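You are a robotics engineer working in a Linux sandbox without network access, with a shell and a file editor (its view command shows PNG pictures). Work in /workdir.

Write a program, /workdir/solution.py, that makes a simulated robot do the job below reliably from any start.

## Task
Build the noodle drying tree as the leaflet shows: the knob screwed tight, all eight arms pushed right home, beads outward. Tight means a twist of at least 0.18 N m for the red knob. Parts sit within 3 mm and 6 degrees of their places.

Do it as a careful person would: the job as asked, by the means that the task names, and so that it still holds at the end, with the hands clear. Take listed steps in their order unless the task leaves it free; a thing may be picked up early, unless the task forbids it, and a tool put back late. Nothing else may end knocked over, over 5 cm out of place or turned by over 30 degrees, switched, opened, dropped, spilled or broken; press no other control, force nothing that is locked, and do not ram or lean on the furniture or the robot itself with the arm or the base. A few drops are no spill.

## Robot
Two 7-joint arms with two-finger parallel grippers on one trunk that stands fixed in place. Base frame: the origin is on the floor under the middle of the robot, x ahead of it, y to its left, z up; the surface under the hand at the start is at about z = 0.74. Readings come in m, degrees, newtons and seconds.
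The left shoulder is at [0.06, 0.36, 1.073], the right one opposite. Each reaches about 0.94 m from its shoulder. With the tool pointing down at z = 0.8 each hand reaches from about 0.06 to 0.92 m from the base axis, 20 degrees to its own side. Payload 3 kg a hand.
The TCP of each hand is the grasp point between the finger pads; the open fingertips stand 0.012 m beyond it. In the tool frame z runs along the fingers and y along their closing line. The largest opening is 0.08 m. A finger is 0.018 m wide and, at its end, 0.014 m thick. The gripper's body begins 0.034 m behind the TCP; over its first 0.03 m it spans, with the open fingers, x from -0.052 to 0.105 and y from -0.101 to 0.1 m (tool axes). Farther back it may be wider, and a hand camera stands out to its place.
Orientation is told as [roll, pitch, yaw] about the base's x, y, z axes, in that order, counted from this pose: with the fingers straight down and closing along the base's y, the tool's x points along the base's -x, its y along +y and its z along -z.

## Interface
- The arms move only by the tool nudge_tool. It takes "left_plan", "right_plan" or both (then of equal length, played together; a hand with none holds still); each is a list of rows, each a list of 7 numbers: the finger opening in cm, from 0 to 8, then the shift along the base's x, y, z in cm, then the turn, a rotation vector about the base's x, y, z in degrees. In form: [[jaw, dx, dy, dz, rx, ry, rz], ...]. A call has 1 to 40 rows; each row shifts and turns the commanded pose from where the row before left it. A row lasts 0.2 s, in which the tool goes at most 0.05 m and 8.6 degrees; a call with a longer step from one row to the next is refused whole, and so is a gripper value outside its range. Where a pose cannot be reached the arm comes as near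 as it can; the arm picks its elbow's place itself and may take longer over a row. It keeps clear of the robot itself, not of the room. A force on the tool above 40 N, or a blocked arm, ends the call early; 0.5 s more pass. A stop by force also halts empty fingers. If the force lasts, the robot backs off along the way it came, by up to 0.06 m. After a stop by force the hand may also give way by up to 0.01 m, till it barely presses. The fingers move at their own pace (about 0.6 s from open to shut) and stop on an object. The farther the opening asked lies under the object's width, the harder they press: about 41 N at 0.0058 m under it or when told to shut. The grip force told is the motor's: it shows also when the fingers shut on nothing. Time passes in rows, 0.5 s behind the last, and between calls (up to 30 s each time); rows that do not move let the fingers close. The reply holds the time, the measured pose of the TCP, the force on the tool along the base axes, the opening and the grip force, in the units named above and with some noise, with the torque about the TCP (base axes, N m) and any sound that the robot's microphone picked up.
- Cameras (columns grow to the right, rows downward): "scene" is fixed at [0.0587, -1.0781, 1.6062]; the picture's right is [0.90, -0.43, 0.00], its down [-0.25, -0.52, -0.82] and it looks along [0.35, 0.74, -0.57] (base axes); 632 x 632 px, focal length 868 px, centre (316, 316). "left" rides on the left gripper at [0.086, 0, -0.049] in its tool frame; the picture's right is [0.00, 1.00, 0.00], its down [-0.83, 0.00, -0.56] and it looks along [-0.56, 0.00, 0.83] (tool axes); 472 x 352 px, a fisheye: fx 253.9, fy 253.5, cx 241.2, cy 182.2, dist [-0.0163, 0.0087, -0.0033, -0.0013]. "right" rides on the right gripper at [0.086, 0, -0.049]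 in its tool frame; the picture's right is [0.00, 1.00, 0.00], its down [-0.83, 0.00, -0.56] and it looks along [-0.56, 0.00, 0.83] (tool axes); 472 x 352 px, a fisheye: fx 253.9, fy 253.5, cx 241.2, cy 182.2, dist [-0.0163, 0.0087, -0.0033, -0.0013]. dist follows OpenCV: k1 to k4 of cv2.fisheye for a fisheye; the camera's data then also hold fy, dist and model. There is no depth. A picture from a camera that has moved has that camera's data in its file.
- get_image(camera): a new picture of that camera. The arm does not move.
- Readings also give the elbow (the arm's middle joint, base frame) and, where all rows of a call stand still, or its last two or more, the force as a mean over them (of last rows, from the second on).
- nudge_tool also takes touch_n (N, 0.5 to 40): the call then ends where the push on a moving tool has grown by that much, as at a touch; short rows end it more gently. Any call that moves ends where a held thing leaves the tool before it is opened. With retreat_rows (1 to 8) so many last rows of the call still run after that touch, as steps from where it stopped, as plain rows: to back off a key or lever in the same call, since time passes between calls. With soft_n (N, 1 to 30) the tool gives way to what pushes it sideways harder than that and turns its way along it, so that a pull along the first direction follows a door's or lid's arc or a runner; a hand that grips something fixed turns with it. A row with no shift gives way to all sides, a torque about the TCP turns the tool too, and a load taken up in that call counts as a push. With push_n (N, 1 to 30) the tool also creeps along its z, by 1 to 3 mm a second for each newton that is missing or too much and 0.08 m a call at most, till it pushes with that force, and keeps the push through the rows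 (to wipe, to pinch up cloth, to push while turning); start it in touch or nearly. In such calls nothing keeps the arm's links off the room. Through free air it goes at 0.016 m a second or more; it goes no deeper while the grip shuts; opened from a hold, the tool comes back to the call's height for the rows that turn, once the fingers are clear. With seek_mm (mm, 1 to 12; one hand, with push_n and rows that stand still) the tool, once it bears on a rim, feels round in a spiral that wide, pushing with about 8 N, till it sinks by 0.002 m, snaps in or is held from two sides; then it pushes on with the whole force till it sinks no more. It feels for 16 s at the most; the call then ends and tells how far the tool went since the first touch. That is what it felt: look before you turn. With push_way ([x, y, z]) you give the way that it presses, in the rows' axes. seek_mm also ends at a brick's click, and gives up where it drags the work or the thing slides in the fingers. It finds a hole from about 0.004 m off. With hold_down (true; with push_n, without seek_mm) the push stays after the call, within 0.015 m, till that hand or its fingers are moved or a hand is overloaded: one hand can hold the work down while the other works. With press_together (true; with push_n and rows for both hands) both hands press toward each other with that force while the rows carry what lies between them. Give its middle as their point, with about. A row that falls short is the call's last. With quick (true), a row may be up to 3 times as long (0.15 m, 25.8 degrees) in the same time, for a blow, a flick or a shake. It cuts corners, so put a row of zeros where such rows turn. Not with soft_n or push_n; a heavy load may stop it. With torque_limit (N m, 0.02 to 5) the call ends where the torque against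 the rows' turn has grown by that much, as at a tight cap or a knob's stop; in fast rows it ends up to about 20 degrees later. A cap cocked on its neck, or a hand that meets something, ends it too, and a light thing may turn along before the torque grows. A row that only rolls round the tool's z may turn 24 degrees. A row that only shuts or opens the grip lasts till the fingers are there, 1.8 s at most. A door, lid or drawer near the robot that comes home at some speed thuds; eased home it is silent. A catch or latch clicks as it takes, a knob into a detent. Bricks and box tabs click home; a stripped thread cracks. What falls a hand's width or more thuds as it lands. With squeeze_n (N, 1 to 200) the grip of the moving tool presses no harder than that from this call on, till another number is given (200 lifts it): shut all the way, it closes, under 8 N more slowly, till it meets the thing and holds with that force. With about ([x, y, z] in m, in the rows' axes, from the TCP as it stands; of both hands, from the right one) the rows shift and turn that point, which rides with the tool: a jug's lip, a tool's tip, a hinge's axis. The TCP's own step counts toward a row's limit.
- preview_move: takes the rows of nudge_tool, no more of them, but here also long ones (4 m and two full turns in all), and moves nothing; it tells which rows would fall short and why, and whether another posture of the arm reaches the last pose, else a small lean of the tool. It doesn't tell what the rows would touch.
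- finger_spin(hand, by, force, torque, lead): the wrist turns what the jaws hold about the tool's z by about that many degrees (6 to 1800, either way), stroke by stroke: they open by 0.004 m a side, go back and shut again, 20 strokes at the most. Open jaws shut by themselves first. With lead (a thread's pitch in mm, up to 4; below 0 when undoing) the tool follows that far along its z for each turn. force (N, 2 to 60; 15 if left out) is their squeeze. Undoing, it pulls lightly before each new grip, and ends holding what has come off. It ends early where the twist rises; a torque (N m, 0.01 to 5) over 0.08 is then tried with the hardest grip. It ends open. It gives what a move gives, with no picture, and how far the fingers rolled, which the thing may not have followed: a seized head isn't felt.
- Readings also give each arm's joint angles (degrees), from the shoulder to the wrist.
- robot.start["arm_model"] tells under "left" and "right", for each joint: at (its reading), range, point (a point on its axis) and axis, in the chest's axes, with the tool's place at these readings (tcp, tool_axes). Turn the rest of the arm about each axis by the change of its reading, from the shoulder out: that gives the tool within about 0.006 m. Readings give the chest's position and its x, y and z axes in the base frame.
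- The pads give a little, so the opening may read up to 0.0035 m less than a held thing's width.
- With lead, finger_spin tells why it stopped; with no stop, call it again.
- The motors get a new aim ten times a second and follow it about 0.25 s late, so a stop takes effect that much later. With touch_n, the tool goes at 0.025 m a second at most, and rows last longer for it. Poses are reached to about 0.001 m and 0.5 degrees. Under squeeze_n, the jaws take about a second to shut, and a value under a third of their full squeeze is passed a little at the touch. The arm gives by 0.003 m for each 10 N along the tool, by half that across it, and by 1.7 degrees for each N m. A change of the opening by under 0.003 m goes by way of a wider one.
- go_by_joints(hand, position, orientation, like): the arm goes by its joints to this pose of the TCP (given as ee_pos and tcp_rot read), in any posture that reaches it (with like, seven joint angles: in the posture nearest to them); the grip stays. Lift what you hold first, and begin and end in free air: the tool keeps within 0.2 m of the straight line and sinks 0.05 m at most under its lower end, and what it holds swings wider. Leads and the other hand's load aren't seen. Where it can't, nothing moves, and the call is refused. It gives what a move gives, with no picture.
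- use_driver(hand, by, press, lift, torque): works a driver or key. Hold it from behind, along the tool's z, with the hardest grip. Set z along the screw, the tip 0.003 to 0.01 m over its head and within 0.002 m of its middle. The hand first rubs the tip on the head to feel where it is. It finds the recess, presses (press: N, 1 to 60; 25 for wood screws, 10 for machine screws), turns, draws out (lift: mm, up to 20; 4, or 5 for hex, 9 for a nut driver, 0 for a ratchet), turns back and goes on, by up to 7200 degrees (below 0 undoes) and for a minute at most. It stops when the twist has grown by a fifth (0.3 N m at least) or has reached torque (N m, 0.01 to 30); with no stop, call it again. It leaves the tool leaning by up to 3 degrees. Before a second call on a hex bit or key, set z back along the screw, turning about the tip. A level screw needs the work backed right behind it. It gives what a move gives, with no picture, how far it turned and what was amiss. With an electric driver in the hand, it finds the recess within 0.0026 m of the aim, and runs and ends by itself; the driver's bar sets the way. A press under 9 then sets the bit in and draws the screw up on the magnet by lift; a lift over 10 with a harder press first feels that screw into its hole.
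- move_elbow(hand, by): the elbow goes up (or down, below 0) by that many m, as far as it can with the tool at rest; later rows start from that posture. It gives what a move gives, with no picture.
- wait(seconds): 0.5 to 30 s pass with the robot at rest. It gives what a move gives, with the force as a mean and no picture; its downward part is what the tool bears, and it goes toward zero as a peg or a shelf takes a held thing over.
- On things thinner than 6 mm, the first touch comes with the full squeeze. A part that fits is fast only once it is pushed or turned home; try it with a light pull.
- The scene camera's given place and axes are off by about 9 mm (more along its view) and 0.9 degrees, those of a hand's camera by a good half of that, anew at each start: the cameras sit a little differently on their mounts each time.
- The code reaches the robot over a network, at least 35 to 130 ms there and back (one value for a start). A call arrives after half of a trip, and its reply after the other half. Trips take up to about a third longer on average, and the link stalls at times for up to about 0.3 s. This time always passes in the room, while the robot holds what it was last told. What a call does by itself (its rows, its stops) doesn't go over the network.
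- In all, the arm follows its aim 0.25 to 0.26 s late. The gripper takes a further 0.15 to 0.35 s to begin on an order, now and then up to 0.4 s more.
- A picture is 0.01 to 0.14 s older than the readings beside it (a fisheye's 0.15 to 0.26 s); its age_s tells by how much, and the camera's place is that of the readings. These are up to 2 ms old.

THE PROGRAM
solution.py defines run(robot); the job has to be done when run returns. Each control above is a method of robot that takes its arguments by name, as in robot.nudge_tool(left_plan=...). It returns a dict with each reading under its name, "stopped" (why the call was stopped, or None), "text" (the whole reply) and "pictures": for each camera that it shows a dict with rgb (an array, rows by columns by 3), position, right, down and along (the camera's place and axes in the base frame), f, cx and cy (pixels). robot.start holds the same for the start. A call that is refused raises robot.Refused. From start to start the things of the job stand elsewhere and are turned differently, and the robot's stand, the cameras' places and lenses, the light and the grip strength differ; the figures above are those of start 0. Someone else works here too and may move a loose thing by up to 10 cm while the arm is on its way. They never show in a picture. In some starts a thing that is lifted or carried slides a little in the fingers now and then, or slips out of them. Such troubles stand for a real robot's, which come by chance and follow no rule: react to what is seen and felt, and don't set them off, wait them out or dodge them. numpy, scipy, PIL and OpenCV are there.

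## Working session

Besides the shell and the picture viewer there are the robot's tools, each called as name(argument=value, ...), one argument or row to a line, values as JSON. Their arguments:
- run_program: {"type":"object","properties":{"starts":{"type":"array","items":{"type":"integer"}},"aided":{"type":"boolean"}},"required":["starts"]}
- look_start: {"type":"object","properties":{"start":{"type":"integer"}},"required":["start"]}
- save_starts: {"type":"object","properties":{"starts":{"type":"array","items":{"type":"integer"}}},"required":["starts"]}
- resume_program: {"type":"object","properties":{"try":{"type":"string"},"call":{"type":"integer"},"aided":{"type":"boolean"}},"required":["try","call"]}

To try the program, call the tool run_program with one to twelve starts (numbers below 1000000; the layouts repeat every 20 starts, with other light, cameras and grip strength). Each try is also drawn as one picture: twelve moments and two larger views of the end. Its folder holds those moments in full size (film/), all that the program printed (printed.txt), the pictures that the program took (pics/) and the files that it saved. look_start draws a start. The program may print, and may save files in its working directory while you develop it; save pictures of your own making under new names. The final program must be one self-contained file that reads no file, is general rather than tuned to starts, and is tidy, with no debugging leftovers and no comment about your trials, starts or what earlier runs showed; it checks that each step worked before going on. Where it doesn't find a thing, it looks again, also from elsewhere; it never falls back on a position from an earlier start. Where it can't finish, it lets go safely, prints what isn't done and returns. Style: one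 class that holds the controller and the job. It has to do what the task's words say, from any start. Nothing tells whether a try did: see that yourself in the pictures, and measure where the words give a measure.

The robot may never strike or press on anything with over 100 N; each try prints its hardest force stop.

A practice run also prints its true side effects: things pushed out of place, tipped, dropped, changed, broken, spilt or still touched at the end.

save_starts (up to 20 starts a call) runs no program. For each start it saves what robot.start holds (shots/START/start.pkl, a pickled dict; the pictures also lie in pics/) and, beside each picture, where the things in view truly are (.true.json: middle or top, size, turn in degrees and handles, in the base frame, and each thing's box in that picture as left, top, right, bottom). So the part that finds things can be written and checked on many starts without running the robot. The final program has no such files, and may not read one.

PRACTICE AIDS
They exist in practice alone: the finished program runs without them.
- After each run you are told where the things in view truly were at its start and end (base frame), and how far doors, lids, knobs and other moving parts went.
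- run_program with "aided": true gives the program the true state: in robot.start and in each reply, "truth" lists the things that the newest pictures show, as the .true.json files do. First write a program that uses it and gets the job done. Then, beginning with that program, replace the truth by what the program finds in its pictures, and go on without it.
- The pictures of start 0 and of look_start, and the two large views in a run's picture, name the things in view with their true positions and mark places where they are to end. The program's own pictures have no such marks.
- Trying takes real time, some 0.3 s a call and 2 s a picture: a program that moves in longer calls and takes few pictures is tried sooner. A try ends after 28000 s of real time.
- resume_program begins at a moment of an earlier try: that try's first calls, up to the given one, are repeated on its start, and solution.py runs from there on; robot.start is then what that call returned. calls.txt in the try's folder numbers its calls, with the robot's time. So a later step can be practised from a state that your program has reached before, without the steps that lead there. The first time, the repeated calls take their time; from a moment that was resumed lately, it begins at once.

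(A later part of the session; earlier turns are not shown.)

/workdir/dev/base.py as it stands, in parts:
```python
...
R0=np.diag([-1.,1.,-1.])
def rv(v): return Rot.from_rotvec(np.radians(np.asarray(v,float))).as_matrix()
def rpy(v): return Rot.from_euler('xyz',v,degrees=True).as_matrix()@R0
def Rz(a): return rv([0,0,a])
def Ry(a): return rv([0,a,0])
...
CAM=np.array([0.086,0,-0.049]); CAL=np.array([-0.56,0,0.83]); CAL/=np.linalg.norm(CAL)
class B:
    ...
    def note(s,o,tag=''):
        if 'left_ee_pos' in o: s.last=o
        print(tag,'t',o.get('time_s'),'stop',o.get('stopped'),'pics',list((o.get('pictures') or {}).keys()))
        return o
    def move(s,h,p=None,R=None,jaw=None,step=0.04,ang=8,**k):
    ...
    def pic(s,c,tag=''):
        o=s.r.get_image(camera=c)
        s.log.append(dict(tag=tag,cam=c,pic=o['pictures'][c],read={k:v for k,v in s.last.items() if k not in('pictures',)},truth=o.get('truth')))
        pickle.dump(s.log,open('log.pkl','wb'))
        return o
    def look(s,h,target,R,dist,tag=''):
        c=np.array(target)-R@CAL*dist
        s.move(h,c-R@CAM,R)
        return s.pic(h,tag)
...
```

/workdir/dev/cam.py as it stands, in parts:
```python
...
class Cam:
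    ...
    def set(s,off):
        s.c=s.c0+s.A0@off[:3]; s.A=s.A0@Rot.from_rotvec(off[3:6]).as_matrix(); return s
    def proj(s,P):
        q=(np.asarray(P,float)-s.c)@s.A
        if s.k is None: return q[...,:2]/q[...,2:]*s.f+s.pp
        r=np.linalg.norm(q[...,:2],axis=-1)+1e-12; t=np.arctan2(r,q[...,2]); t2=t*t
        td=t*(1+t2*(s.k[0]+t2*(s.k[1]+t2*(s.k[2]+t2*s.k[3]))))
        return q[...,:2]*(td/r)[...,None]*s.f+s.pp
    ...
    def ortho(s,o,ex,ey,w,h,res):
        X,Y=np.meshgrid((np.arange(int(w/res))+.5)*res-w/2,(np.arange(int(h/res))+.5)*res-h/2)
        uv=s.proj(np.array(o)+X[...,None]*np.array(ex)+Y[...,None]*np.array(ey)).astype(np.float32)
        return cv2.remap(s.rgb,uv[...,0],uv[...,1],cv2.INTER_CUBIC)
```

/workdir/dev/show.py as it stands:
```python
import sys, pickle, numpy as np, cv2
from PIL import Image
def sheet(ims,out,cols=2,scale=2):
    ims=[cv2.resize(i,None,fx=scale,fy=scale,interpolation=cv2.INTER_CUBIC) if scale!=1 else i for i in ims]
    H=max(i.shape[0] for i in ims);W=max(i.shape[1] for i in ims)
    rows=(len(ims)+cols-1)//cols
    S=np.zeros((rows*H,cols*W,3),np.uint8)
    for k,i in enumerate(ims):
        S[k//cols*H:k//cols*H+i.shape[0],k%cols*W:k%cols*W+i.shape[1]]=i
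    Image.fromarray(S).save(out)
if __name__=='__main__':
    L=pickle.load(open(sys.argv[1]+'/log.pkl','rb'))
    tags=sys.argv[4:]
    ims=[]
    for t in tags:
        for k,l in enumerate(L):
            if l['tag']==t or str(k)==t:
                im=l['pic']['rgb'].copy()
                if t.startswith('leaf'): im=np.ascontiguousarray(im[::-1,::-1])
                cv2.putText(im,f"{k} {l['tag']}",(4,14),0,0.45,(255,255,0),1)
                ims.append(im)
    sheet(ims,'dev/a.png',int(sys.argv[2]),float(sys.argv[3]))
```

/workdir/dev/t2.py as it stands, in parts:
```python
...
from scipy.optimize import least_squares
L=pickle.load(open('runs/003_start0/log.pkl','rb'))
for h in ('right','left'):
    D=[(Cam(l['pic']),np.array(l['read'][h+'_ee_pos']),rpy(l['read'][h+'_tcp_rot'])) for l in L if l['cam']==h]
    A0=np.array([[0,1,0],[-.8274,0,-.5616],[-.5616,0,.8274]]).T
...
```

```bash
cd /workdir; cat > dev/eng.py <<'E'
from cam import *
from scipy.optimize import least_squares
from scipy.ndimage import gaussian_filter1d
from scipy.spatial import cKDTree
CH={'green':(-.3,1,-.7),'wood':(1,0,-1),'red':(1,-1,0),'dark':(-.33,-.34,-.33),'light':(.33,.34,.33),'brown':(-.2,-.4,-.4)}
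def unit(v): return v/np.linalg.norm(v,axis=-1,keepdims=True)
class Prism:
    def __init__(s,prof,sides,ch):
        s.prof=np.array(prof,float); s.sides=sides; s.ch=ch
        z,r=s.prof.T
        a=(np.arange(sides)+.5)*2*np.pi/sides; k=1/np.cos(np.pi/sides) if sides==4 else 1
        V=np.stack([np.outer(r*k,np.cos(a)),np.outer(r*k,np.sin(a)),np.repeat(z[:,None],sides,1)],-1)
        m=a+np.pi/sides; dz,dr=np.diff(z),np.diff(r)
        F=unit(np.stack([np.outer(dz,np.cos(m)),np.outer(dz,np.sin(m)),np.repeat(-dr[:,None],sides,1)],-1))
        cap=np.zeros((1,sides,3)); cap[...,2]=1
        G=np.concatenate([-cap,F,cap])
        turn=np.arctan2(np.r_[-1,-dr,1],np.r_[0,dz,0]); cv=np.diff(turn)>1e-6
        A=[V[cv],V[:-1][dz>0]]; Bq=[np.roll(V,-1,1)[cv],V[1:][dz>0]]
        n1=[G[:-1][cv],F[dz>0]]; n2=[G[1:][cv],np.roll(F,1,1)[dz>0]]
        s.A,s.B,s.n1,s.n2=[np.concatenate([y.reshape(-1,3) for y in x]) for x in (A,Bq,n1,n2)]
    def contour(s,eye,gap):
        v=eye-s.A; d1=(v*s.n1).sum(1); d2=(v*s.n2).sum(1); k=d1*d2<0
        A,Bq=s.A[k],s.B[k]; N=unit(abs(d2[k,None])*s.n1[k]+abs(d1[k,None])*s.n2[k])
        n=np.maximum(1,np.round(np.linalg.norm(Bq-A,axis=1)/gap)).astype(int)
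        i=np.repeat(np.arange(len(n)),n); t=(np.arange(n.sum())-np.repeat(np.cumsum(n)-n,n)+.5)/n[i]
        return A[i]+t[:,None]*(Bq-A)[i],unit(Bq-A)[i],N[i]
    def inside(s,P):
        r=abs(P[...,:2]).max(-1) if s.sides==4 else np.hypot(P[...,0],P[...,1])
        return r<np.interp(P[...,2],s.prof[:,0],s.prof[:,1],left=-1,right=-1)
class Ball:
    def __init__(s,z,r,ch): s.c=np.array([0,0,z]); s.r=r; s.ch=ch
    def contour(s,eye,gap):
        v=eye-s.c; d=np.linalg.norm(v); v/=d; e1=unit(np.cross(v,[.1,.2,1])); e2=np.cross(v,e1)
        a=np.linspace(0,2*np.pi,int(6.3*s.r/gap),endpoint=False)[:,None]; e=np.cos(a)*e1+np.sin(a)*e2
        N=v*s.r/d+e*np.sqrt(1-(s.r/d)**2)
        return s.c+s.r*N,np.cross(v,e),N
    def inside(s,P): return np.linalg.norm(P-s.c,axis=-1)<s.r
class Mouth:
    def __init__(s,c,n,e,r,sides,ch='dark'):
        s.c,s.n,s.ch=np.array(c,float),np.array(n,float),ch; e=np.array(e,float); f=np.cross(s.n,e)
        if sides==4:
            t=np.linspace(-.8,.8,9)[:,None]; D=[e,f,-e,-f]
            s.N=np.repeat(D,9,0); s.T=np.cross(s.n,s.N); s.P=s.c+r*(s.N+np.tile(t,(4,1))*s.T)
        else:
            a=np.linspace(0,2*np.pi,sides,endpoint=False)[:,None]; s.N=np.cos(a)*e+np.sin(a)*f; s.T=np.cross(s.n,s.N); s.P=s.c+r*s.N
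    def contour(s,eye,gap):
        k=slice(None) if unit(eye-s.c)@s.n>.35 else slice(0)
        return s.P[k],s.T[k],s.N[k]
    def inside(s,P): return np.zeros(P.shape[:-1],bool)
def outline(parts,R,t,cam,gap=0.002):
    eye=R.T@(cam.c-t); out=[]
    for j,p in enumerate(parts):
        P,T,N=p.contour(eye,gap)
        if not len(P): continue
        d=unit(eye-P); own=isinstance(p,Mouth)
        st=np.arange(0.005,0.1,0.002) if own else np.arange(-0.1,0.1,0.002)
        Q=(P+N*0.0006)[:,None]+d[:,None]*st[:,None]
        hid=np.zeros(len(P),bool)
        for q in parts:
            ins=q.inside(Q)
            hid|=(ins if q.ch==p.ch else ins[:,st>0]).any(1)
        k=~hid; out.append((P[k],T[k],N[k],np.full(k.sum(),j)))
    P,T,N,J=[np.concatenate(x) for x in zip(*out)]
    W=P@R.T+t; uv=cam.proj(W); tg=unit(cam.proj(W+1e-4*T@R.T)-uv); n=np.stack([tg[:,1],-tg[:,0]],1)
    n*=np.sign(((cam.proj(W+1e-4*N@R.T)-uv)*n).sum(1))[:,None]
    h,w=cam.rgb.shape[:2]; k=(uv>3).all(1)&(uv<[w-4,h-4]).all(1)&(np.linalg.norm(uv-cam.pp,axis=1)<268)
    return P[k],uv[k],n[k],J[k]
def edges(cam,uv,n,w,rng):
    st=np.arange(-rng-2,rng+2.01,.5); tg=np.stack([-n[:,1],n[:,0]],1); im=cam.rgb.astype(np.float32); pr=0
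    for o in (-1,0,1):
        q=((uv+o*tg)[:,None]+n[:,None]*st[:,None]).astype(np.float32)
        pr=pr+(cv2.remap(im,q[...,0],q[...,1],cv2.INTER_LINEAR,borderMode=cv2.BORDER_REPLICATE)*w[:,None]).sum(-1)/3
    g=-gaussian_filter1d(pr,1.5,axis=1,order=1)*2
    i=g[:,3:-3].argmax(1)+3; r=np.arange(len(i)); a,b,c=g[r,i-1],g[r,i],g[r,i+1]
    ok=(b>2)&(b>=a)&(b>=c)
    o=st[i]+.25*(a-c)/np.minimum(a-2*b+c,-1e-6)
    return uv+n*o[:,None],ok,b
def draw(cam,parts,R,t,half=80,sc=4,found=None):
    P,uv,n,J=outline(parts,R,t,cam)
    c=((uv.max(0)+uv.min(0))/2).astype(int); half=int(max((uv.max(0)-uv.min(0)).max()/2+10,30))
    im=cv2.getRectSubPix(cam.rgb,(2*half+1,2*half+1),(float(c[0]),float(c[1]))); im=(255*(im/255)**.7).astype(np.uint8)
    sc=470/(2*half+1); im=cv2.resize(im,(470,470),interpolation=cv2.INTER_CUBIC)
    for q in uv: cv2.circle(im,tuple(np.round(((q-c+half+.5)*sc-.5)*8).astype(int).tolist()),8,(255,255,0),-1,cv2.LINE_AA,3)
    return im
E
cat > dev/t3.py <<'E'
import sys; sys.path.insert(0,'dev')
from eng import *
from show import sheet
L=pickle.load(open('runs/003_start0/log.pkl','rb'))
A0=unit(np.array([[0,1,0],[-.8274,0,-.5616],[-.5616,0,.8274]])).T
def mk(l,src):
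    c=Cam(l['pic']); h=l['cam']
    if src=='tcp':
        R=rpy(l['read'][h+'_tcp_rot']); c.c0=np.array(l['read'][h+'_ee_pos'])+R@CAM; c.A0=R@A0
    return c
def hub(d):
    return [Prism([(0,d['R']),(d['h'],d['R']),(d['h']+1e-6,d['r']),(d['H'],d['r'])],64,'green'),Mouth([0,0,d['H']],[0,0,1],[1,0,0],d['sq'],4)]
def foot(d):
    return [Prism([(0,d['fR']),(d['fh']-d['fc'],d['fR']),(d['fh'],d['fR']-d['fc'])],96,'light'),Prism([(0.019,d['so']),(d['sH'],d['so'])],4,'brown'),Mouth([0,0,d['sH']],[0,0,1],[1,0,0],d['si'],4)]
D0=dict(R=.038,h=.024,r=.018,H=.038,sq=.008,fR=.085,fh=.02,fc=.002,so=.0215,sH=.055,si=.0125,hx=.52,hy=-.394,ha=np.radians(91),fx=.531,fy=-.043,fa=np.radians(174),z=.74,**{f'm{i}':0. for i in range(6)})
def solve(D,free,items,rngs,setm):
    D=dict(D)
    for rng in rngs:
        obs=[]
        for cam,mod,pose in items:
            setm(cam,D); parts=mod(D); R,t=pose(D); P,uv,n,J=outline(parts,R,t,cam)
            q,ok,b=edges(cam,uv,n,np.array([CH[parts[j].ch] for j in J]),rng); obs.append((q[ok],n[ok],J[ok]))
        def res(x,nn=None):
            E={**D,**dict(zip(free,x))}; o=[]
            for (cam,mod,pose),(q,n,J) in zip(items,obs):
                setm(cam,E); P,uv,m,K=outline(mod(E),*pose(E),cam)
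                i=cKDTree(np.c_[uv,m*10,K*100]).query(np.c_[q,n*10,J*100])[1]
                o.append(((q-uv[i])*m[i]).sum(1))
            return np.concatenate(o)
        x=np.array([D[k] for k in free]); r=res(x)
        Jm=np.stack([np.clip((res(x+2e-5*e)-r)/2e-5,-8000,8000) for e in np.eye(len(x))],1)
        dx=np.zeros(len(x))
        for _ in range(20):
            e=r+Jm@dx; w=1/(1+(e/max(.4,rng/5))**2); H=Jm.T@(Jm*w[:,None])+np.eye(len(x))*1e4; dx=-np.linalg.solve(H,Jm.T@(w*r))
        D.update(zip(free,x+dx)); e=r+Jm@dx
    print('n',len(e),'med',np.median(abs(e)).round(3),{k:round(float(D[k]*1000),2) for k in free})
    return D
setm=lambda c,D:c.set(np.array([D[f'm{i}'] for i in range(6)]))
hp=lambda D:(Rz(np.degrees(D['ha'])),np.array([D['hx'],D['hy'],D['z']])); fp=lambda D:(Rz(np.degrees(D['fa'])),np.array([D['fx'],D['fy'],D['z']]))
if __name__=='__main__':
  for src in ('tcp','cam'):
    items=[(mk(L[i],src),hub,hp) for i in range(7)]+[(mk(L[i],src),foot,fp) for i in (9,10,11)]
    base=['hx','hy','ha','fx','fy','fa']+[f'm{i}' for i in range(6)]
    D=solve(D0,base,items,[14,10,6],setm)
    D=solve(D,list(D0),items,[5,3,2,2],setm)
  pickle.dump(D,open('dev/D.pkl','wb'))
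  sheet([draw(c,m(D),*p(D)) for c,m,p in [items[i] for i in (0,5,6,8)]],'dev/a.png',4,1)
E
time python3 dev/t3.py
```

```text
n 2489 med 0.799 {'hx': 520.12, 'hy': -393.64, 'ha': 1569.65, 'fx': 530.51, 'fy': -43.39, 'fa': 2997.44, 'm0': 3.08, 'm1': -4.72, 'm2': 1.46, 'm3': 10.99, 'm4': 11.92, 'm5': -16.7}
n 2464 med 0.212 {'R': 39.53, 'h': 25.05, 'r': 17.1, 'H': 38.47, 'sq': 7.55, 'fR': 88.36, 'fh': 20.74, 'fc': 0.31, 'so': 21.78, 'sH': 54.64, 'si': 12.89, 'hx': 520.08, 'hy': -393.58, 'ha': 1586.89, 'fx': 530.77, 'fy': -43.13, 'fa': 3040.48, 'z': 740.48, 'm0': 4.47, 'm1': -7.15, 'm2': -6.49, 'm3': -6.99, 'm4': 4.46, 'm5': -4.91}
n 2488 med 0.799 {'hx': 520.91, 'hy': -393.69, 'ha': 1552.67, 'fx': 531.38, 'fy': -43.72, 'fa': 2985.41, 'm0': 4.18, 'm1': -4.9, 'm2': 1.44, 'm3': 10.55, 'm4': 4.56, 'm5': -3.9}
n 2444 med 0.186 {'R': 37.3, 'h': 23.71, 'r': 15.98, 'H': 36.34, 'sq': 7.12, 'fR': 83.63, 'fh': 21.1, 'fc': 0.06, 'so': 20.53, 'sH': 53.61, 'si': 12.19, 'hx': 520.86, 'hy': -393.71, 'ha': 1574.95, 'fx': 531.63, 'fy': -43.45, 'fa': 3032.07, 'z': 741.41, 'm0': 5.16, 'm1': -6.95, 'm2': 1.9, 'm3': -6.94, 'm4': -1.84, 'm5': 3.49}
real	0m11.185s
user	0m11.434s
sys	0m0.437s
```

View /workdir/dev/a.png

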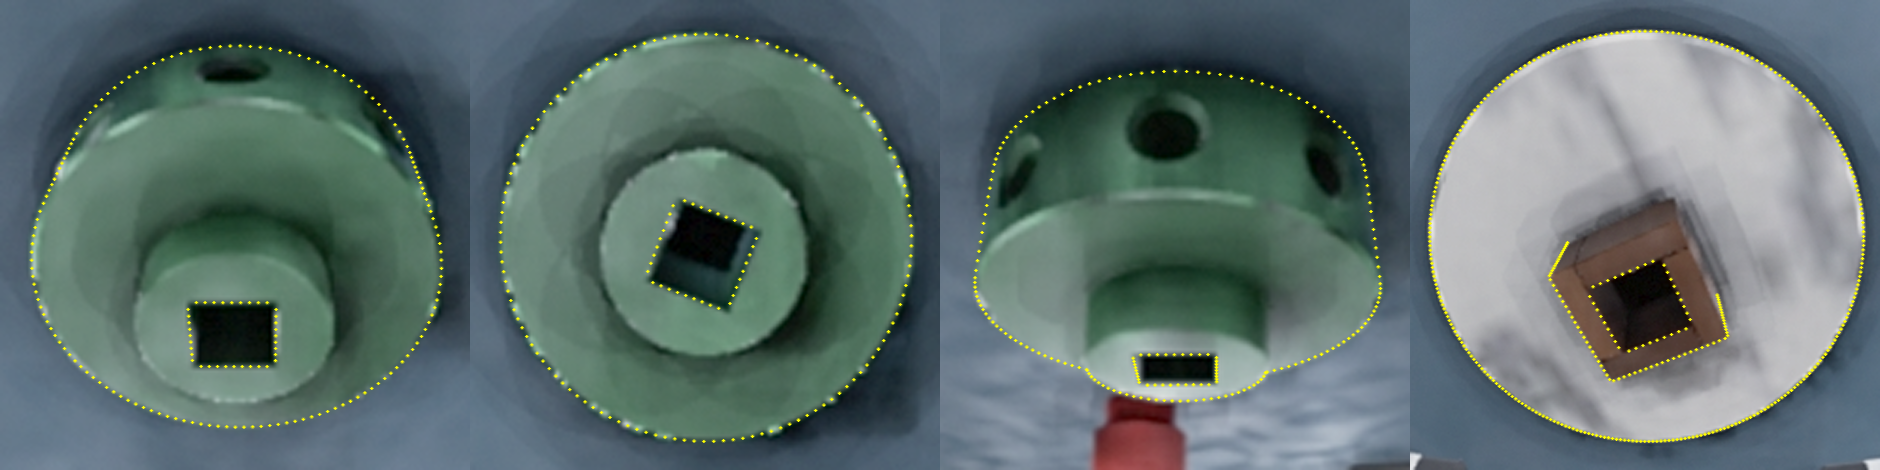

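```bash
cd /workdir; cat > dev/t4.py <<'E'
import sys; sys.path.insert(0,'dev')
from t3 import *
for src in ('tcp','cam'):
    items=[(mk(L[i],src),hub,hp) for i in range(7)]+[(mk(L[i],src),foot,fp) for i in (9,10,11)]
    base=['hx','hy','ha','fx','fy','fa']+[f'm{i}' for i in range(6)]
    D=dict(D0,r=.016,sq=.0073,so=.021)
    D=solve(D,base,items,[14,10,6,4],setm)
    D=solve(D,base+['h','r','sq','fh','fc','so','si','z'],items,[5,3,2,2],setm)
    items=[(mk(L[i],src),foot,fp) for i in (19,20,21)]
    Dl=solve(dict(D,**{f'm{i}':0. for i in range(6)}),base[3:],items,[14,10,6,4,2,2],setm)
pickle.dump((D,Dl),open('dev/D.pkl','wb'))
E
time python3 dev/t4.py
```

```text
n 2481 med 0.65 {'hx': 520.15, 'hy': -393.58, 'ha': 1585.76, 'fx': 530.55, 'fy': -43.42, 'fa': 3025.77, 'm0': 3.77, 'm1': -4.14, 'm2': 1.62, 'm3': 13.69, 'm4': 7.35, 'm5': -7.04}
n 2408 med 0.326 {'hx': 520.09, 'hy': -393.59, 'ha': 1589.34, 'fx': 530.84, 'fy': -43.12, 'fa': 3040.33, 'm0': 4.62, 'm1': -7.59, 'm2': -1.83, 'm3': -13.02, 'm4': 2.4, 'm5': -3.8, 'h': 25.45, 'r': 16.69, 'sq': 7.32, 'fh': 25.22, 'fc': -2.29, 'so': 21.04, 'si': 12.5, 'z': 740.62}
n 1023 med 0.283 {'fx': 530.87, 'fy': -43.11, 'fa': 3042.03, 'm0': 2.02, 'm1': -1.45, 'm2': -10.0, 'm3': -4.25, 'm4': 3.23, 'm5': -6.69}
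n 2481 med 0.636 {'hx': 520.93, 'hy': -393.64, 'ha': 1577.8, 'fx': 531.41, 'fy': -43.73, 'fa': 3017.16, 'm0': 4.3, 'm1': -4.37, 'm2': 1.58, 'm3': 13.19, 'm4': 3.63, 'm5': -2.65}
n 2407 med 0.307 {'hx': 520.89, 'hy': -393.7, 'ha': 1581.75, 'fx': 531.65, 'fy': -43.39, 'fa': 3033.48, 'm0': 5.36, 'm1': -7.81, 'm2': -1.65, 'm3': -12.98, 'm4': -2.32, 'm5': 2.25, 'h': 25.47, 'r': 16.38, 'sq': 7.32, 'fh': 25.17, 'fc': -2.32, 'so': 21.03, 'si': 12.49, 'z': 740.44}
n 1022 med 0.293 {'fx': 529.64, 'fy': -43.13, 'fa': 3020.42, 'm0': 3.35, 'm1': -1.51, 'm2': -9.67, 'm3': -2.33, 'm4': -4.99, 'm5': 13.89}
real	0m12.293s
user	0m12.320s
sys	0m0.088s
```

```bash
cd /workdir; cat > dev/t4.py <<'E'
import sys; sys.path.insert(0,'dev')
from t3 import *
def setm2(c,D):
    setm(c,D); c.f=np.array([253.9*(1+D['fs']),253.5*(1+D['fs']+D['fa2'])]); c.pp=np.array([241.2+D['cx']*250,182.2+D['cy']*250]); c.k=np.array([-0.0163+D['k1'],0.0087,-0.0033,-0.0013])
src='tcp'
items=[(mk(L[i],src),hub,hp) for i in range(7)]+[(mk(L[i],src),foot,fp) for i in (9,10,11)]
base=['hx','hy','ha','fx','fy','fa']+[f'm{i}' for i in range(6)]
D=dict(D0,r=.016,sq=.0073,so=.021,fs=0,fa2=0,cx=0,cy=0,k1=0,fc=.0005)
D=solve(D,base,items,[14,10,6,4],setm2)
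D=solve(D,base+['h','r','sq','fh','so','si'],items,[5,3,2,2],setm2)
D=solve(D,base+['h','r','sq','fh','so','si','fs'],items,[5,3,2,2],setm2)
D=solve(D,base+['h','r','sq','fh','so','si','fs','z'],items,[3,2,2],setm2)
D=solve(D,base+['h','r','sq','fh','so','si','fs','fa2','cx','cy','k1'],items,[3,2,2],setm2)
E
time python3 dev/t4.py
```

```text
n 2484 med 0.425 {'hx': 520.1, 'hy': -393.62, 'ha': 1579.66, 'fx': 530.58, 'fy': -43.39, 'fa': 3028.96, 'm0': 3.99, 'm1': -5.41, 'm2': 0.86, 'm3': 5.48, 'm4': 6.12, 'm5': -4.56}
n 2457 med 0.228 {'hx': 520.09, 'hy': -393.59, 'ha': 1589.36, 'fx': 530.75, 'fy': -43.17, 'fa': 3042.06, 'm0': 4.36, 'm1': -7.7, 'm2': -1.1, 'm3': -11.51, 'm4': 4.15, 'm5': -5.66, 'h': 25.35, 'r': 16.82, 'sq': 7.31, 'fh': 23.16, 'so': 20.99, 'si': 12.47}
n 2456 med 0.228 {'hx': 520.09, 'hy': -393.59, 'ha': 1593.07, 'fx': 530.74, 'fy': -43.17, 'fa': 3044.22, 'm0': 4.26, 'm1': -7.65, 'm2': -1.61, 'm3': -11.05, 'm4': 4.79, 'm5': -7.24, 'h': 25.32, 'r': 16.8, 'sq': 7.31, 'fh': 22.97, 'so': 20.98, 'si': 12.47, 'fs': 3.47}
n 2456 med 0.226 {'hx': 520.1, 'hy': -393.58, 'ha': 1594.3, 'fx': 530.76, 'fy': -43.14, 'fa': 3044.59, 'm0': 4.22, 'm1': -7.09, 'm2': -2.03, 'm3': -9.99, 'm4': 5.02, 'm5': -7.45, 'h': 25.26, 'r': 16.54, 'sq': 7.3, 'fh': 22.97, 'so': 21.0, 'si': 12.46, 'fs': 1.94, 'z': 740.77}
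n 2458 med 0.222 {'hx': 520.09, 'hy': -393.59, 'ha': 1593.83, 'fx': 530.77, 'fy': -43.14, 'fa': 3043.59, 'm0': 4.31, 'm1': -6.76, 'm2': -0.25, 'm3': -1.85, 'm4': 7.33, 'm5': -6.83, 'h': 25.27, 'r': 16.54, 'sq': 7.29, 'fh': 23.14, 'so': 21.02, 'si': 12.46, 'fs': -11.45, 'fa2': -0.35, 'cx': 2.9, 'cy': -5.83, 'k1': 16.63}
real	0m12.872s
user	0m13.178s
sys	0m0.092s
```

```bash
cd /workdir; cat > dev/t5.py <<'E'
import sys; sys.path.insert(0,'dev')
from t3 import *
def hub(d):
    o=[Prism([(0,d['R']),(d['h'],d['R']),(d['h']+1e-6,d['r']),(d['H'],d['r'])],64,'green'),Mouth([0,0,d['H']],[0,0,1],[1,0,0],d['sq'],4)]
    return o
def knob(d): return [Prism([(0,d['ks']),(d['k0'],d['ks']),(d['k0']+1e-6,d['kr0']),(d['k1'],d['kR']),(d['k2'],d['kR']),(d['k3'],d['kr3']),(.034,d['kr4'])],48,'red')]
def rod(d): return [Prism([(0,d['ar']-.0015),(.0015,d['ar']),(d['bz'],d['ar'])],48,'wood'),Ball(d['bz'],d['br'],'red')]
def post(d): return [Prism([(0,.012-d['pc']),(d['pc'],.012),(d['pl'],.012),(d['pl']+1e-6,d['tw']),(d['tl']-d['tc'],d['tw']),(d['tl'],d['tw']-d['tc'])],4,'wood')]
def lying(a): return Rz(np.degrees(a))@Ry(90)
D=dict(D0,r=.0168,sq=.0073,so=.021,h=.025,fh=.023,fc=.0005,ks=.011,k0=.01,kr0=.013,k1=.013,kR=.016,k2=.025,k3=.031,kr3=.012,kr4=.005,kx=.644,ky=-.41,ar=.005,bz=.13,br=.0085,az=.763,
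  pc=.002,pl=.185,tw=.007,tl=.222,tc=.002,pa=np.radians(-96),px=.568+.1155*np.cos(np.radians(84)),py=.242+.1155*np.sin(np.radians(84)))
D.update(m0=.0043,m1=-.0077,m2=-.0011,m3=-.0115,m4=.003,m5=-.004)
for i,(x,y) in enumerate([(.32,-.229),(.338,-.265),(.354,-.299),(.37,-.331)]):
    a=np.radians(26); D.update({f'a{i}x':x-.069*np.cos(a),f'a{i}y':y-.069*np.sin(a),f'a{i}a':a})
ap=lambda i:lambda D:(lying(D[f'a{i}a']),np.array([D[f'a{i}x'],D[f'a{i}y'],D['az']]))
kp=lambda D:(np.eye(3),np.array([D['kx'],D['ky'],.74]))
pp=lambda D:(lying(D['pa']),np.array([D['px'],D['py'],.752]))
M=[f'm{i}' for i in range(6)]
src='tcp'
it0=[(mk(L[i],src),hub,hp) for i in range(7)]+[(mk(L[i],src),foot,fp) for i in (9,10,11)]
ita=[(mk(L[i],src),rod,ap(j)) for i in (12,13) for j in range(4)]
itk=[(mk(L[i],src),knob,kp) for i in (7,8,0,2)]
base=['hx','hy','ha','fx','fy','fa']+M
A=[f'a{i}{k}' for i in range(4) for k in 'xya']
D=solve(D,base,it0,[6,4],setm)
D=solve(D,A+['kx','ky'],ita+itk,[6,4],setm)
D=solve(D,A+['ar','bz','br','az']+base+['h','r','fh'],ita+it0,[4,3,2,2],setm)
D=solve(D,['kx','ky','ks','k0','kr0','k1','kR','k2','kr3','kr4'],itk,[4,3,2,2],setm)
ims=[draw(c,m(D),*p(D)) for c,m,p in [itk[0],ita[0],ita[5]]]
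c=it0[6][0]; R,t=hp(D)
# unwrap the hub's side
a,z=np.meshgrid(np.radians(np.linspace(130,230,470)),np.linspace(.04,-.0263,470))
uv=c.proj(t+np.stack([.038*np.cos(a),.038*np.sin(a),z],-1)).astype(np.float32); im=cv2.remap(c.rgb,uv[...,0],uv[...,1],cv2.INTER_CUBIC); im=(255*(im/255)**.6).astype(np.uint8)
for zz in range(0,26,5): cv2.line(im,(0,int((40-zz)/66.3*470)),(470,int((40-zz)/66.3*470)),(255,255,0),1)
ims.append(im)
pickle.dump(D,open('dev/D.pkl','wb'))
Dl=dict(D,m0=.002,m1=-.0015,m2=-.01,m3=0,m4=0,m5=0)
itf=[(mk(L[i],src),foot,fp) for i in (19,20,21)]
itp=[(mk(L[i],src),post,pp) for i in range(14,19)]
Dl=solve(Dl,M,itf,[6,4],setm)
Dl=solve(Dl,['px','py','pa'],itp,[8,5],setm)
Dl=solve(Dl,M+['px','py','pa','pc','pl','tw','tl','tc'],itp+itf,[8,5,4,3,2,2],setm)
ims+=[draw(c,m(Dl),*p(Dl)) for c,m,p in [itp[1],itp[3],itp[4]]]
c=itp[3][0]; R,t=pp(Dl); im=c.ortho(t+R[:,2]*.21,R[:,2],np.cross(R[:,2],unit(c.c-t-R[:,2]*.21)),.047,.047,.0001); ims.append((255*(im/255)**.6).astype(np.uint8))
pickle.dump(Dl,open('dev/Dl.pkl','wb'))
sheet(ims,'dev/a.png',4,1)
E
time python3 dev/t5.py
```

```text
n 2475 med 0.246 {'hx': 520.1, 'hy': -393.61, 'ha': 1591.5, 'fx': 530.72, 'fy': -43.23, 'fa': 3039.78, 'm0': 4.33, 'm1': -7.61, 'm2': -0.95, 'm3': -10.44, 'm4': 4.3, 'm5': -5.39}
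n 1680 med 0.322 {'a0x': 257.71, 'a0y': -258.9, 'a0a': 453.97, 'a1x': 275.19, 'a1y': -294.84, 'a1a': 452.54, 'a2x': 291.98, 'a2y': -329.07, 'a2a': 451.54, 'a3x': 307.96, 'a3y': -361.72, 'a3a': 451.25, 'kx': 644.14, 'ky': -410.17}
n 3803 med 0.211 {'a0x': 257.46, 'a0y': -258.93, 'a0a': 456.42, 'a1x': 275.11, 'a1y': -294.93, 'a1a': 455.74, 'a2x': 292.07, 'a2y': -329.25, 'a2a': 455.58, 'a3x': 308.17, 'a3y': -361.91, 'a3a': 455.2, 'ar': 5.05, 'bz': 130.37, 'br': 8.8, 'az': 762.51, 'hx': 520.1, 'hy': -393.58, 'ha': 1593.03, 'fx': 530.73, 'fy': -43.2, 'fa': 3045.6, 'm0': 4.22, 'm1': -7.38, 'm2': -0.97, 'm3': -9.34, 'm4': 5.1, 'm5': -8.44, 'h': 25.25, 'r': 16.77, 'fh': 22.94}
n 336 med 0.248 {'kx': 644.26, 'ky': -409.94, 'ks': 11.97, 'k0': 10.04, 'kr0': 12.56, 'k1': 12.32, 'kR': 15.99, 'k2': 25.63, 'kr3': 11.81, 'kr4': 5.0}
n 1207 med 0.274 {'m0': 1.4, 'm1': -1.75, 'm2': -10.05, 'm3': -3.87, 'm4': 6.4, 'm5': -8.56}
n 1164 med 0.47 {'px': 579.03, 'py': 356.39, 'pa': -1668.45}
n 2307 med 0.279 {'m0': 2.35, 'm1': -2.02, 'm2': -9.8, 'm3': -5.09, 'm4': 1.52, 'm5': -5.35, 'px': 579.45, 'py': 356.12, 'pa': -1672.18, 'pc': 1.78, 'pl': 184.67, 'tw': 7.01, 'tl': 221.72, 'tc': 3.26}
real	0m15.322s
user	0m15.590s
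sys	0m0.324s
```

View /workdir/dev/a.png

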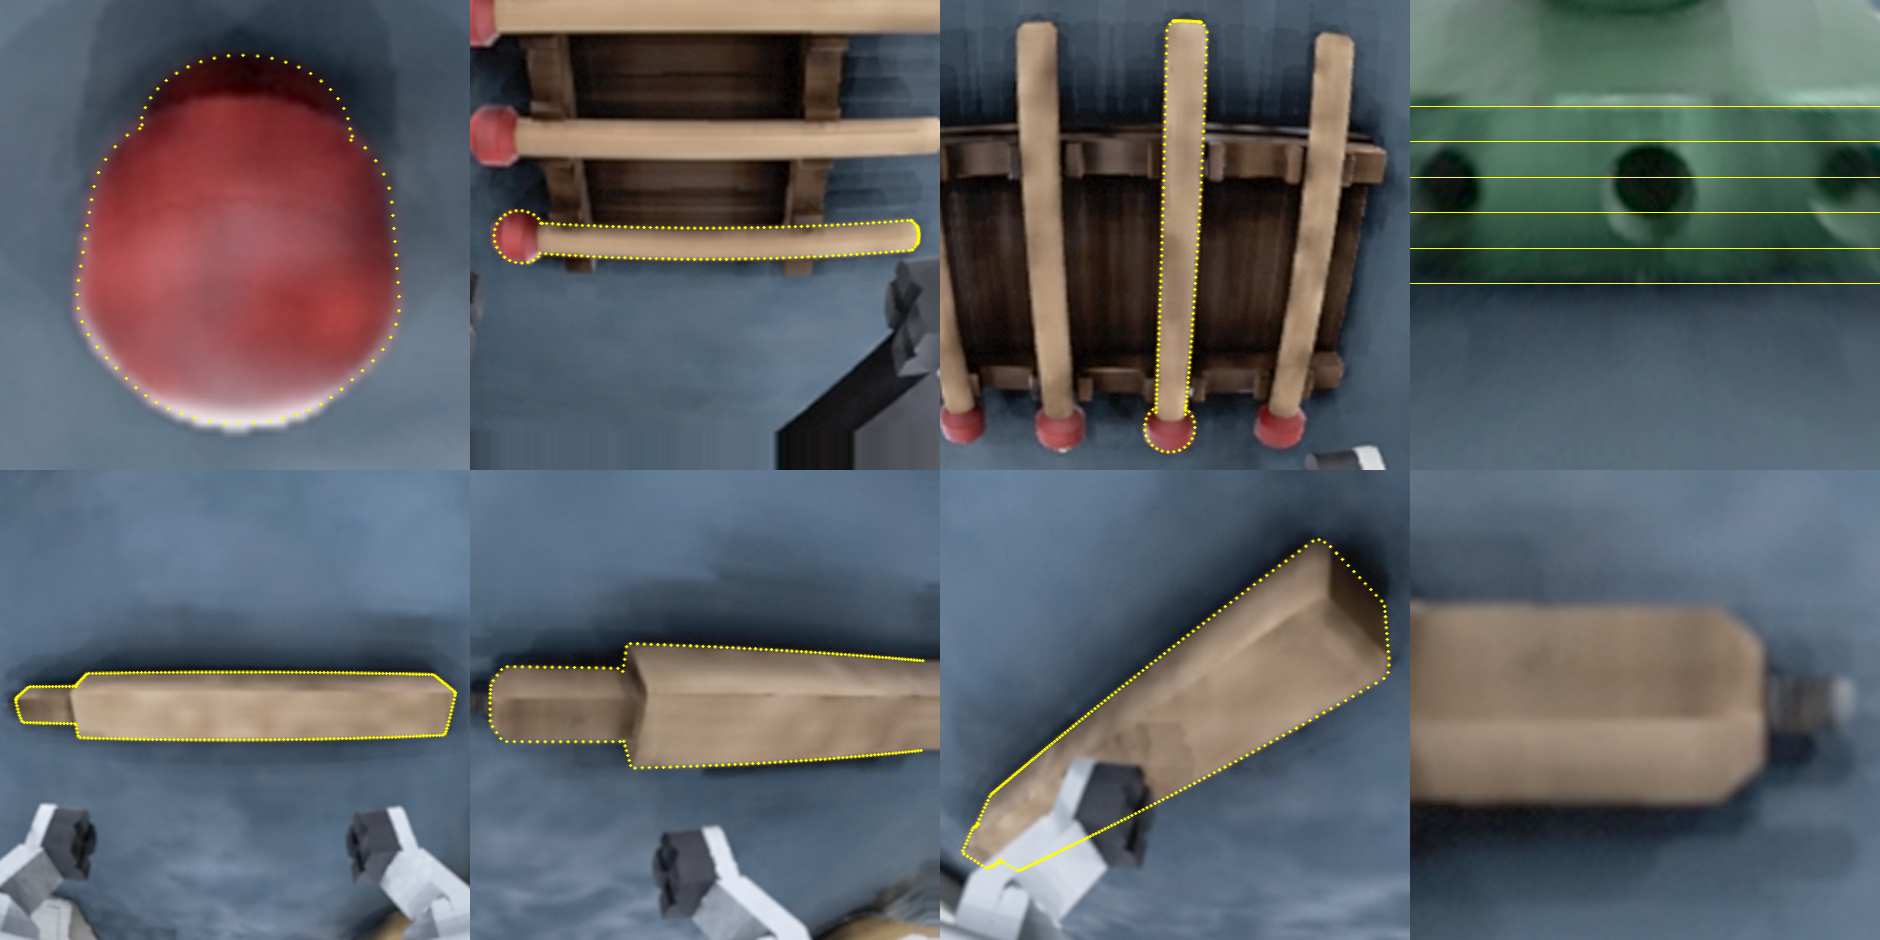

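```bash
cd /workdir; cat > dev/e3.py <<'E'
def run(robot):
    b=B(robot); h='right'
    rng=np.random.default_rng(0)
    p,R=b.pose(h)
    def step(d,w=(0,0,0),n=1,z=0,**k):
        nonlocal p,R
        d=np.array(d,float); w=np.array(w,float)
        o=robot.nudge_tool(right_plan=[[8,*map(float,d*100/n),*map(float,w/n)]]*n+[[8,0,0,0,0,0,0]]*z,**k); b.last=o
        p=p+d; R=rv(w)@R; q,S=b.pose(h)
        print(np.round(d*1000,1),np.round(w,1),'err',np.round((q-p)*1000,1),np.round(Rot.from_matrix(S@R.T).as_rotvec(degrees=True),1),o['stopped'] or '',o['time_s'])
        return o
    step([0,0,-.1],n=3,z=2)
    for i in range(14): step([0.0002,0,0])
    for i in range(6): step([0,0,0],[0,.2,0])
    for i in range(8): step(rng.normal(size=3)*.03,rng.normal(size=3)*4,n=3,z=2)
    print('small')
    for i in range(8): step(rng.normal(size=3)*.002,n=1,z=1)
    print('slow')
    for i in range(6): step(rng.normal(size=3)*.01,n=8,z=1)
    print('touch mode')
    for i in range(4): step(rng.normal(size=3)*.01,n=4,touch_n=5)
    b.move('right',[0.55,-0.08,0.95],R0); 
    b.look('left',[0.55,-0.08,0.99],Rz(-90)@Ry(-56)@R0,0.28,'hand')
    b.note(robot.wait(seconds=.5)); b.pic('left','hand')
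    b.move('right',[0.55,-0.08,0.95],Rz(90)@R0); b.note(robot.wait(seconds=.5)); b.pic('left','hand')
    b.move('right',[0.55,-0.08,0.95],Rz(90)@R0,jaw=1); b.note(robot.wait(seconds=1.5)); b.pic('left','hand'); b.pic('right','hand')
E
cat dev/base.py dev/e3.py > solution.py
```

```text
(no output)
```

run_program(
  starts=[0],
)

```text
start 0: the program ran to its end; ended at 71 s after 59 calls; force stops 0; side effects: none; picture: runs/004_start0/film.png
truly, at the start (base frame, m): marble foot middle [0.531, -0.043, 0.767], turned 174.0 degrees; square post middle [0.568, 0.242, 0.752], turned 84.0 degrees; green hub middle [0.52, -0.394, 0.759], turned 91.0 degrees; drying arm middle [0.359, 0.17, 0.763], turned -111.0 degrees; drying arm middle [0.344, 0.133, 0.763], turned -111.0 degrees; drying arm middle [0.331, 0.097, 0.763], turned -111.0 degrees; drying arm middle [0.317, 0.062, 0.763], turned -111.0 degrees; drying arm middle [0.32, -0.229, 0.763], turned -64.0 degrees; drying arm middle [0.338, -0.265, 0.763], turned -64.0 degrees; drying arm middle [0.354, -0.299, 0.763], turned -64.0 degrees; drying arm middle [0.37, -0.331, 0.763], turned -64.0 degrees; red knob middle [0.644, -0.41, 0.757], turned -47.0 degrees; notched rest middle [0.343, 0.114, 0.751], turned -111.0 degrees; notched rest middle [0.351, -0.278, 0.751], turned -64.0 degrees; leaflet middle [0.827, -0.114, 0.873], turned -91.0 degrees
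truly, at the end (base frame, m): marble foot middle [0.531, -0.043, 0.767], turned 174.0 degrees; square post middle [0.568, 0.242, 0.752], turned 84.0 degrees; green hub middle [0.52, -0.394, 0.759], turned 91.0 degrees; drying arm middle [0.359, 0.17, 0.763], turned -111.0 degrees; drying arm middle [0.344, 0.133, 0.763], turned -111.0 degrees; drying arm middle [0.331, 0.097, 0.763], turned -111.0 degrees; drying arm middle [0.317, 0.062, 0.763], turned -111.0 degrees; drying arm middle [0.32, -0.229, 0.763], turned -64.0 degrees; drying arm middle [0.338, -0.265, 0.763], turned -64.0 degrees; drying arm middle [0.354, -0.299, 0.763], turned -64.0 degrees; drying arm middle [0.37, -0.331, 0.763], turned -64.0 degrees; red knob middle [0.644, -0.41, 0.757], turned -47.0 degrees; leaflet middle [0.827, -0.114, 0.873], turned -91.0 degrees; notched rest middle [0.351, -0.278, 0.751], turned -64.0 degrees; notched rest middle [0.343, 0.114, 0.751], turned -111.0 degrees
r [1.4 1.  0.3] [ 0. -0. -0.]  20.1
[-69.8  -6.6 -37.4] [-2.9 -2.2 -1.3] err [-0.   0.3  0.6] [ 0.  -0.1  0.2]  21.6
[12.3 31.3 -3.9] [ 5.5 -2.7  1.4] err [ 0.1 -0.3 -0.1] [0.1 0.1 0.1]  23.2
[ 27.1   2.8 -22.3] [-3.7 -1.8  0.9] err [-0.2 -1.1 -0.4] [ 0.2 -0.   0. ]  24.7
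[-30.3  -6.3  -4.8] [2.2 0.9 1.4] err [-0.1 -0.2  0.9] [-0.3  0.1 -0.1]  26.3
[-19.6  -3.9  23.5] [ 6.  -5.   6.1] err [-0.6  0.3  0.9] [-0.1  0.   0.1]  27.9
[40.4 23.4  7.9] [-1.3  5.8  7.8] err [-0.8 -1.1  0.4] [-0.2 -0.2 -0.2]  29.4
small
[3.6 2.6 0.7] [0. 0. 0.] err [-0.4 -0.5 -0.4] [-0.2 -0.2 -0.2]  30.4
[-2.4 -0.   1.3] [0. 0. 0.] err [ 0.4 -0.5 -0.4] [-0.2 -0.2 -0.2]  31.3
[-2.6  0.8  0.9] [0. 0. 0.] err [ 0.4 -0.2 -0.4] [-0.2 -0.2 -0.2]  32.3
[ 1.4 -2.4 -1.3] [0. 0. 0.] err [ 0.7 -0.3 -0.5] [-0.2 -0.2 -0.2]  33.2
[-0.9 -2.3  3.5] [0. 0. 0.] err [0.5 0.4 0.1] [-0.2 -0.2 -0.2]  34.2
[-1.   0.7 -0.5] [0. 0. 0.] err [ 0.8  0.2 -0.5] [-0.2 -0.2 -0.2]  35.2
[3.2 2.6 1.3] [0. 0. 0.] err [ 0.  -0.8 -0.2] [-0.2 -0.2 -0.2]  36.1
[-4.4  0.1  1.4] [0. 0. 0.] err [0.6 0.2 0.1] [-0.2 -0.2 -0.2]  37.1
slow
[10.  -6.2 18.2] [0. 0. 0.] err [0.2 0.3 0.5] [-0.2 -0.2 -0.2]  39.4
[-13.2  -6.6   9.4] [0. 0. 0.] err [-0.2 -0.2  0. ] [-0.2 -0.2 -0.2]  41.8
[ 0.5 20.   1.9] [0. 0. 0.] err [ 0.4 -0.3 -0.2] [-0.2 -0.2 -0.2]  44.1
[ -6.3  -3.8 -10.9] [0. 0. 0.] err [ 0.4 -0.1  0.2] [-0.2 -0.2 -0.2]  46.5
[-12.8   6.3   5.8] [0. 0. 0.] err [ 0.7 -0.  -0.7] [-0.2 -0.2 -0.2]  48.9
[12.9 -7.5 16.9] [0. 0. 0.] err [ 0.7  0.  -1.3] [-0.2 -0.2 -0.2]  51.3
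touch mode
[-2.9 15.7 -4.3] [0. 0. 0.] err [ 0.5  0.5 -1.4] [-0.2 -0.2 -0.2]  52.6
[-7.4  2.5 10.3] [0. 0. 0.] err [ 0.3 -0.1 -0.9] [-0.1 -0.3 -0.2]  54.0
[  1.6  -5.9 -13.4] [0. 0. 0.] err [ 0.6 -0.2 -1.3] [-0.2 -0.2 -0.2]  55.3
[-14.    5.    9.9] [0. 0. 0.] err [ 0.8  0.2 -0.4] [-0.2 -0.2 -0.2]  56.7
move right t 58.6 stop None pics []
   err [-0.7 -1.1  0.5] [0.1 0.2 0.2] F [0.2, 0.1, 1.0] w 0.0801 [12.0, 11.9, 18.0, 122.8, -4.8, 46.0, 32.8]
move left t 61.8 stop None pics []
   err [-0.7 -0.4  0.4] [-0.1  -0.06  0.08] F [-0.3, -0.1, -0.6] w 0.0801 [33.8, 1.2, -19.8, 131.2, 71.5, 58.6, -122.8]
 t 62.9 stop None pics []
move right t 66.7 stop None pics []
   err [ 1.4  2.2 -0.7] [ 0.1  0.1 -0.1] F [0.0, 0.0, -0.4] w 0.0801 [3.4, 13.4, 27.0, 122.1, -8.2, 46.2, -54.4]
 t 67.7 stop None pics []
move right t 69.0 stop None pics []
   err [-0.2 -0.3  0. ] [0.1 0.2 0.3] F [1.4, 1.2, 0.3] w 0.0105 [3.1, 12.9, 27.1, 122.6, -7.8, 46.2, -55.2]
 t 71.1 stop None pics []
```

```bash
cd /workdir; d=$(ls -d runs/* | tail -1); echo $d; cut -c1-200 $d/printed.txt | head -20; python3 dev/show.py $d 4 1 1 2 3 4
```

```text
runs/004_start0
[   0.    0. -100.] [0. 0. 0.] err [ 0.1 -0.1 -1.2] [0. 0. 0.]  1.6
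[0.2 0.  0. ] [0. 0. 0.] err [-0.1 -0.2 -1. ] [0. 0. 0.]  2.3
[0.2 0.  0. ] [0. 0. 0.] err [ 0.3  0.9 -1.3] [0. 0. 0.]  3.1
[0.2 0.  0. ] [0. 0. 0.] err [1.1 0.3 0.2] [0. 0. 0.]  3.9
[0.2 0.  0. ] [0. 0. 0.] err [0.8 0.3 0.1] [0. 0. 0.]  4.6
[0.2 0.  0. ] [0. 0. 0.] err [0.6 0.3 0.1] [0. 0. 0.]  5.4
[0.2 0.  0. ] [0. 0. 0.] err [0.4 0.3 0.1] [0. 0. 0.]  6.2
[0.2 0.  0. ] [0. 0. 0.] err [0.2 0.3 0.1] [0. 0. 0.]  6.9
[0.2 0.  0. ] [0. 0. 0.] err [0.  0.3 0.1] [0. 0. 0.]  7.7
[0.2 0.  0. ] [0. 0. 0.] err [-0.2  0.3  0.1] [0. 0. 0.]  8.4
[0.2 0.  0. ] [0. 0. 0.] err [-0.4  0.3  0.1] [0. 0. 0.]  9.3
[0.2 0.  0. ] [0. 0. 0.] err [ 0.3 -0.3  0.1] [0. 0. 0.]  10.1
[0.2 0.  0. ] [0. 0. 0.] err [0.6 0.6 0.1] [0. 0. 0.]  10.9
[0.2 0.  0. ] [0. 0. 0.] err [0.4 0.6 0.2] [0. 0. 0.]  11.6
[0.2 0.  0. ] [0. 0. 0.] err [0.2 0.6 0.2] [0. 0. 0.]  12.4
[0. 0. 0.] [0.  0.2 0. ] err [0.2 0.6 0.2] [ 0.  -0.2  0. ]  13.1
[0. 0. 0.] [0.  0.2 0. ] err [1.1 0.2 0.1] [ 0.2  0.1 -0. ]  13.9
[0. 0. 0.] [0.  0.2 0. ] err [0.3 0.8 0.3] [ 0.2 -0.2 -0. ]  14.7
[0. 0. 0.] [0.  0.2 0. ] err [0.3 0.8 0.3] [-0.2 -0.1  0. ]  15.4
[0. 0. 0.] [0.  0.2 0. ] err [0.4 0.8 0.3] [0.  0.1 0. ]  16.2
```

View /workdir/dev/a.png

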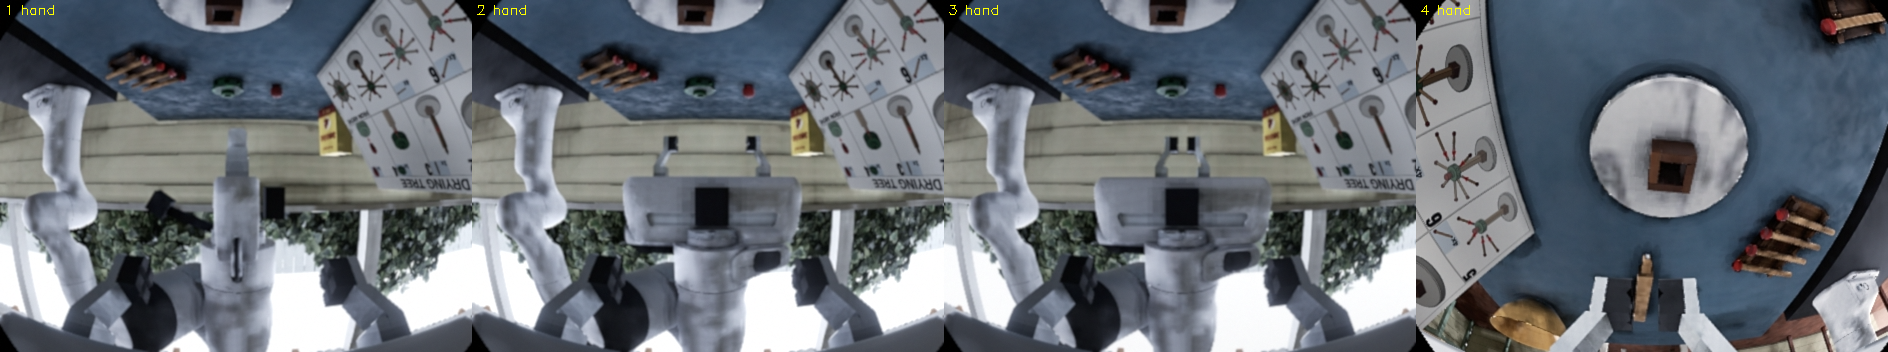

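```bash
cd /workdir; cat > dev/t6.py <<'E'
import sys; sys.path.insert(0,'dev')
from t3 import *
L=pickle.load(open('runs/004_start0/log.pkl','rb')); Dl=pickle.load(open('dev/Dl.pkl','rb'))
ims=[]
for i in (1,2,3):
    l=L[i]; c=mk(l,'tcp'); setm(c,Dl); p=np.array(l['read']['right_ee_pos']); R=rpy(l['read']['right_tcp_rot'])
    ex=R[:,0] if i==1 else R[:,1]
    im=c.ortho(p-R[:,2]*.1,ex,R[:,2],.26,.26,.0004); im=(255*(im/255)**.7).astype(np.uint8); o=im.copy()
    for k in range(-12,13,2):
        u=int(325+k*25); col=(255,0,0) if k==0 else (255,255,0); cv2.line(o,(u,0),(u,650),col,1); cv2.line(o,(0,u),(650,u),(255,0,0) if k==10 else (255,255,0),1)
    ims.append(cv2.addWeighted(im,.7,o,.3,0))
sheet(ims,'dev/a.png',3,1)
E
python3 dev/t6.py
```

```text
(no output)
```

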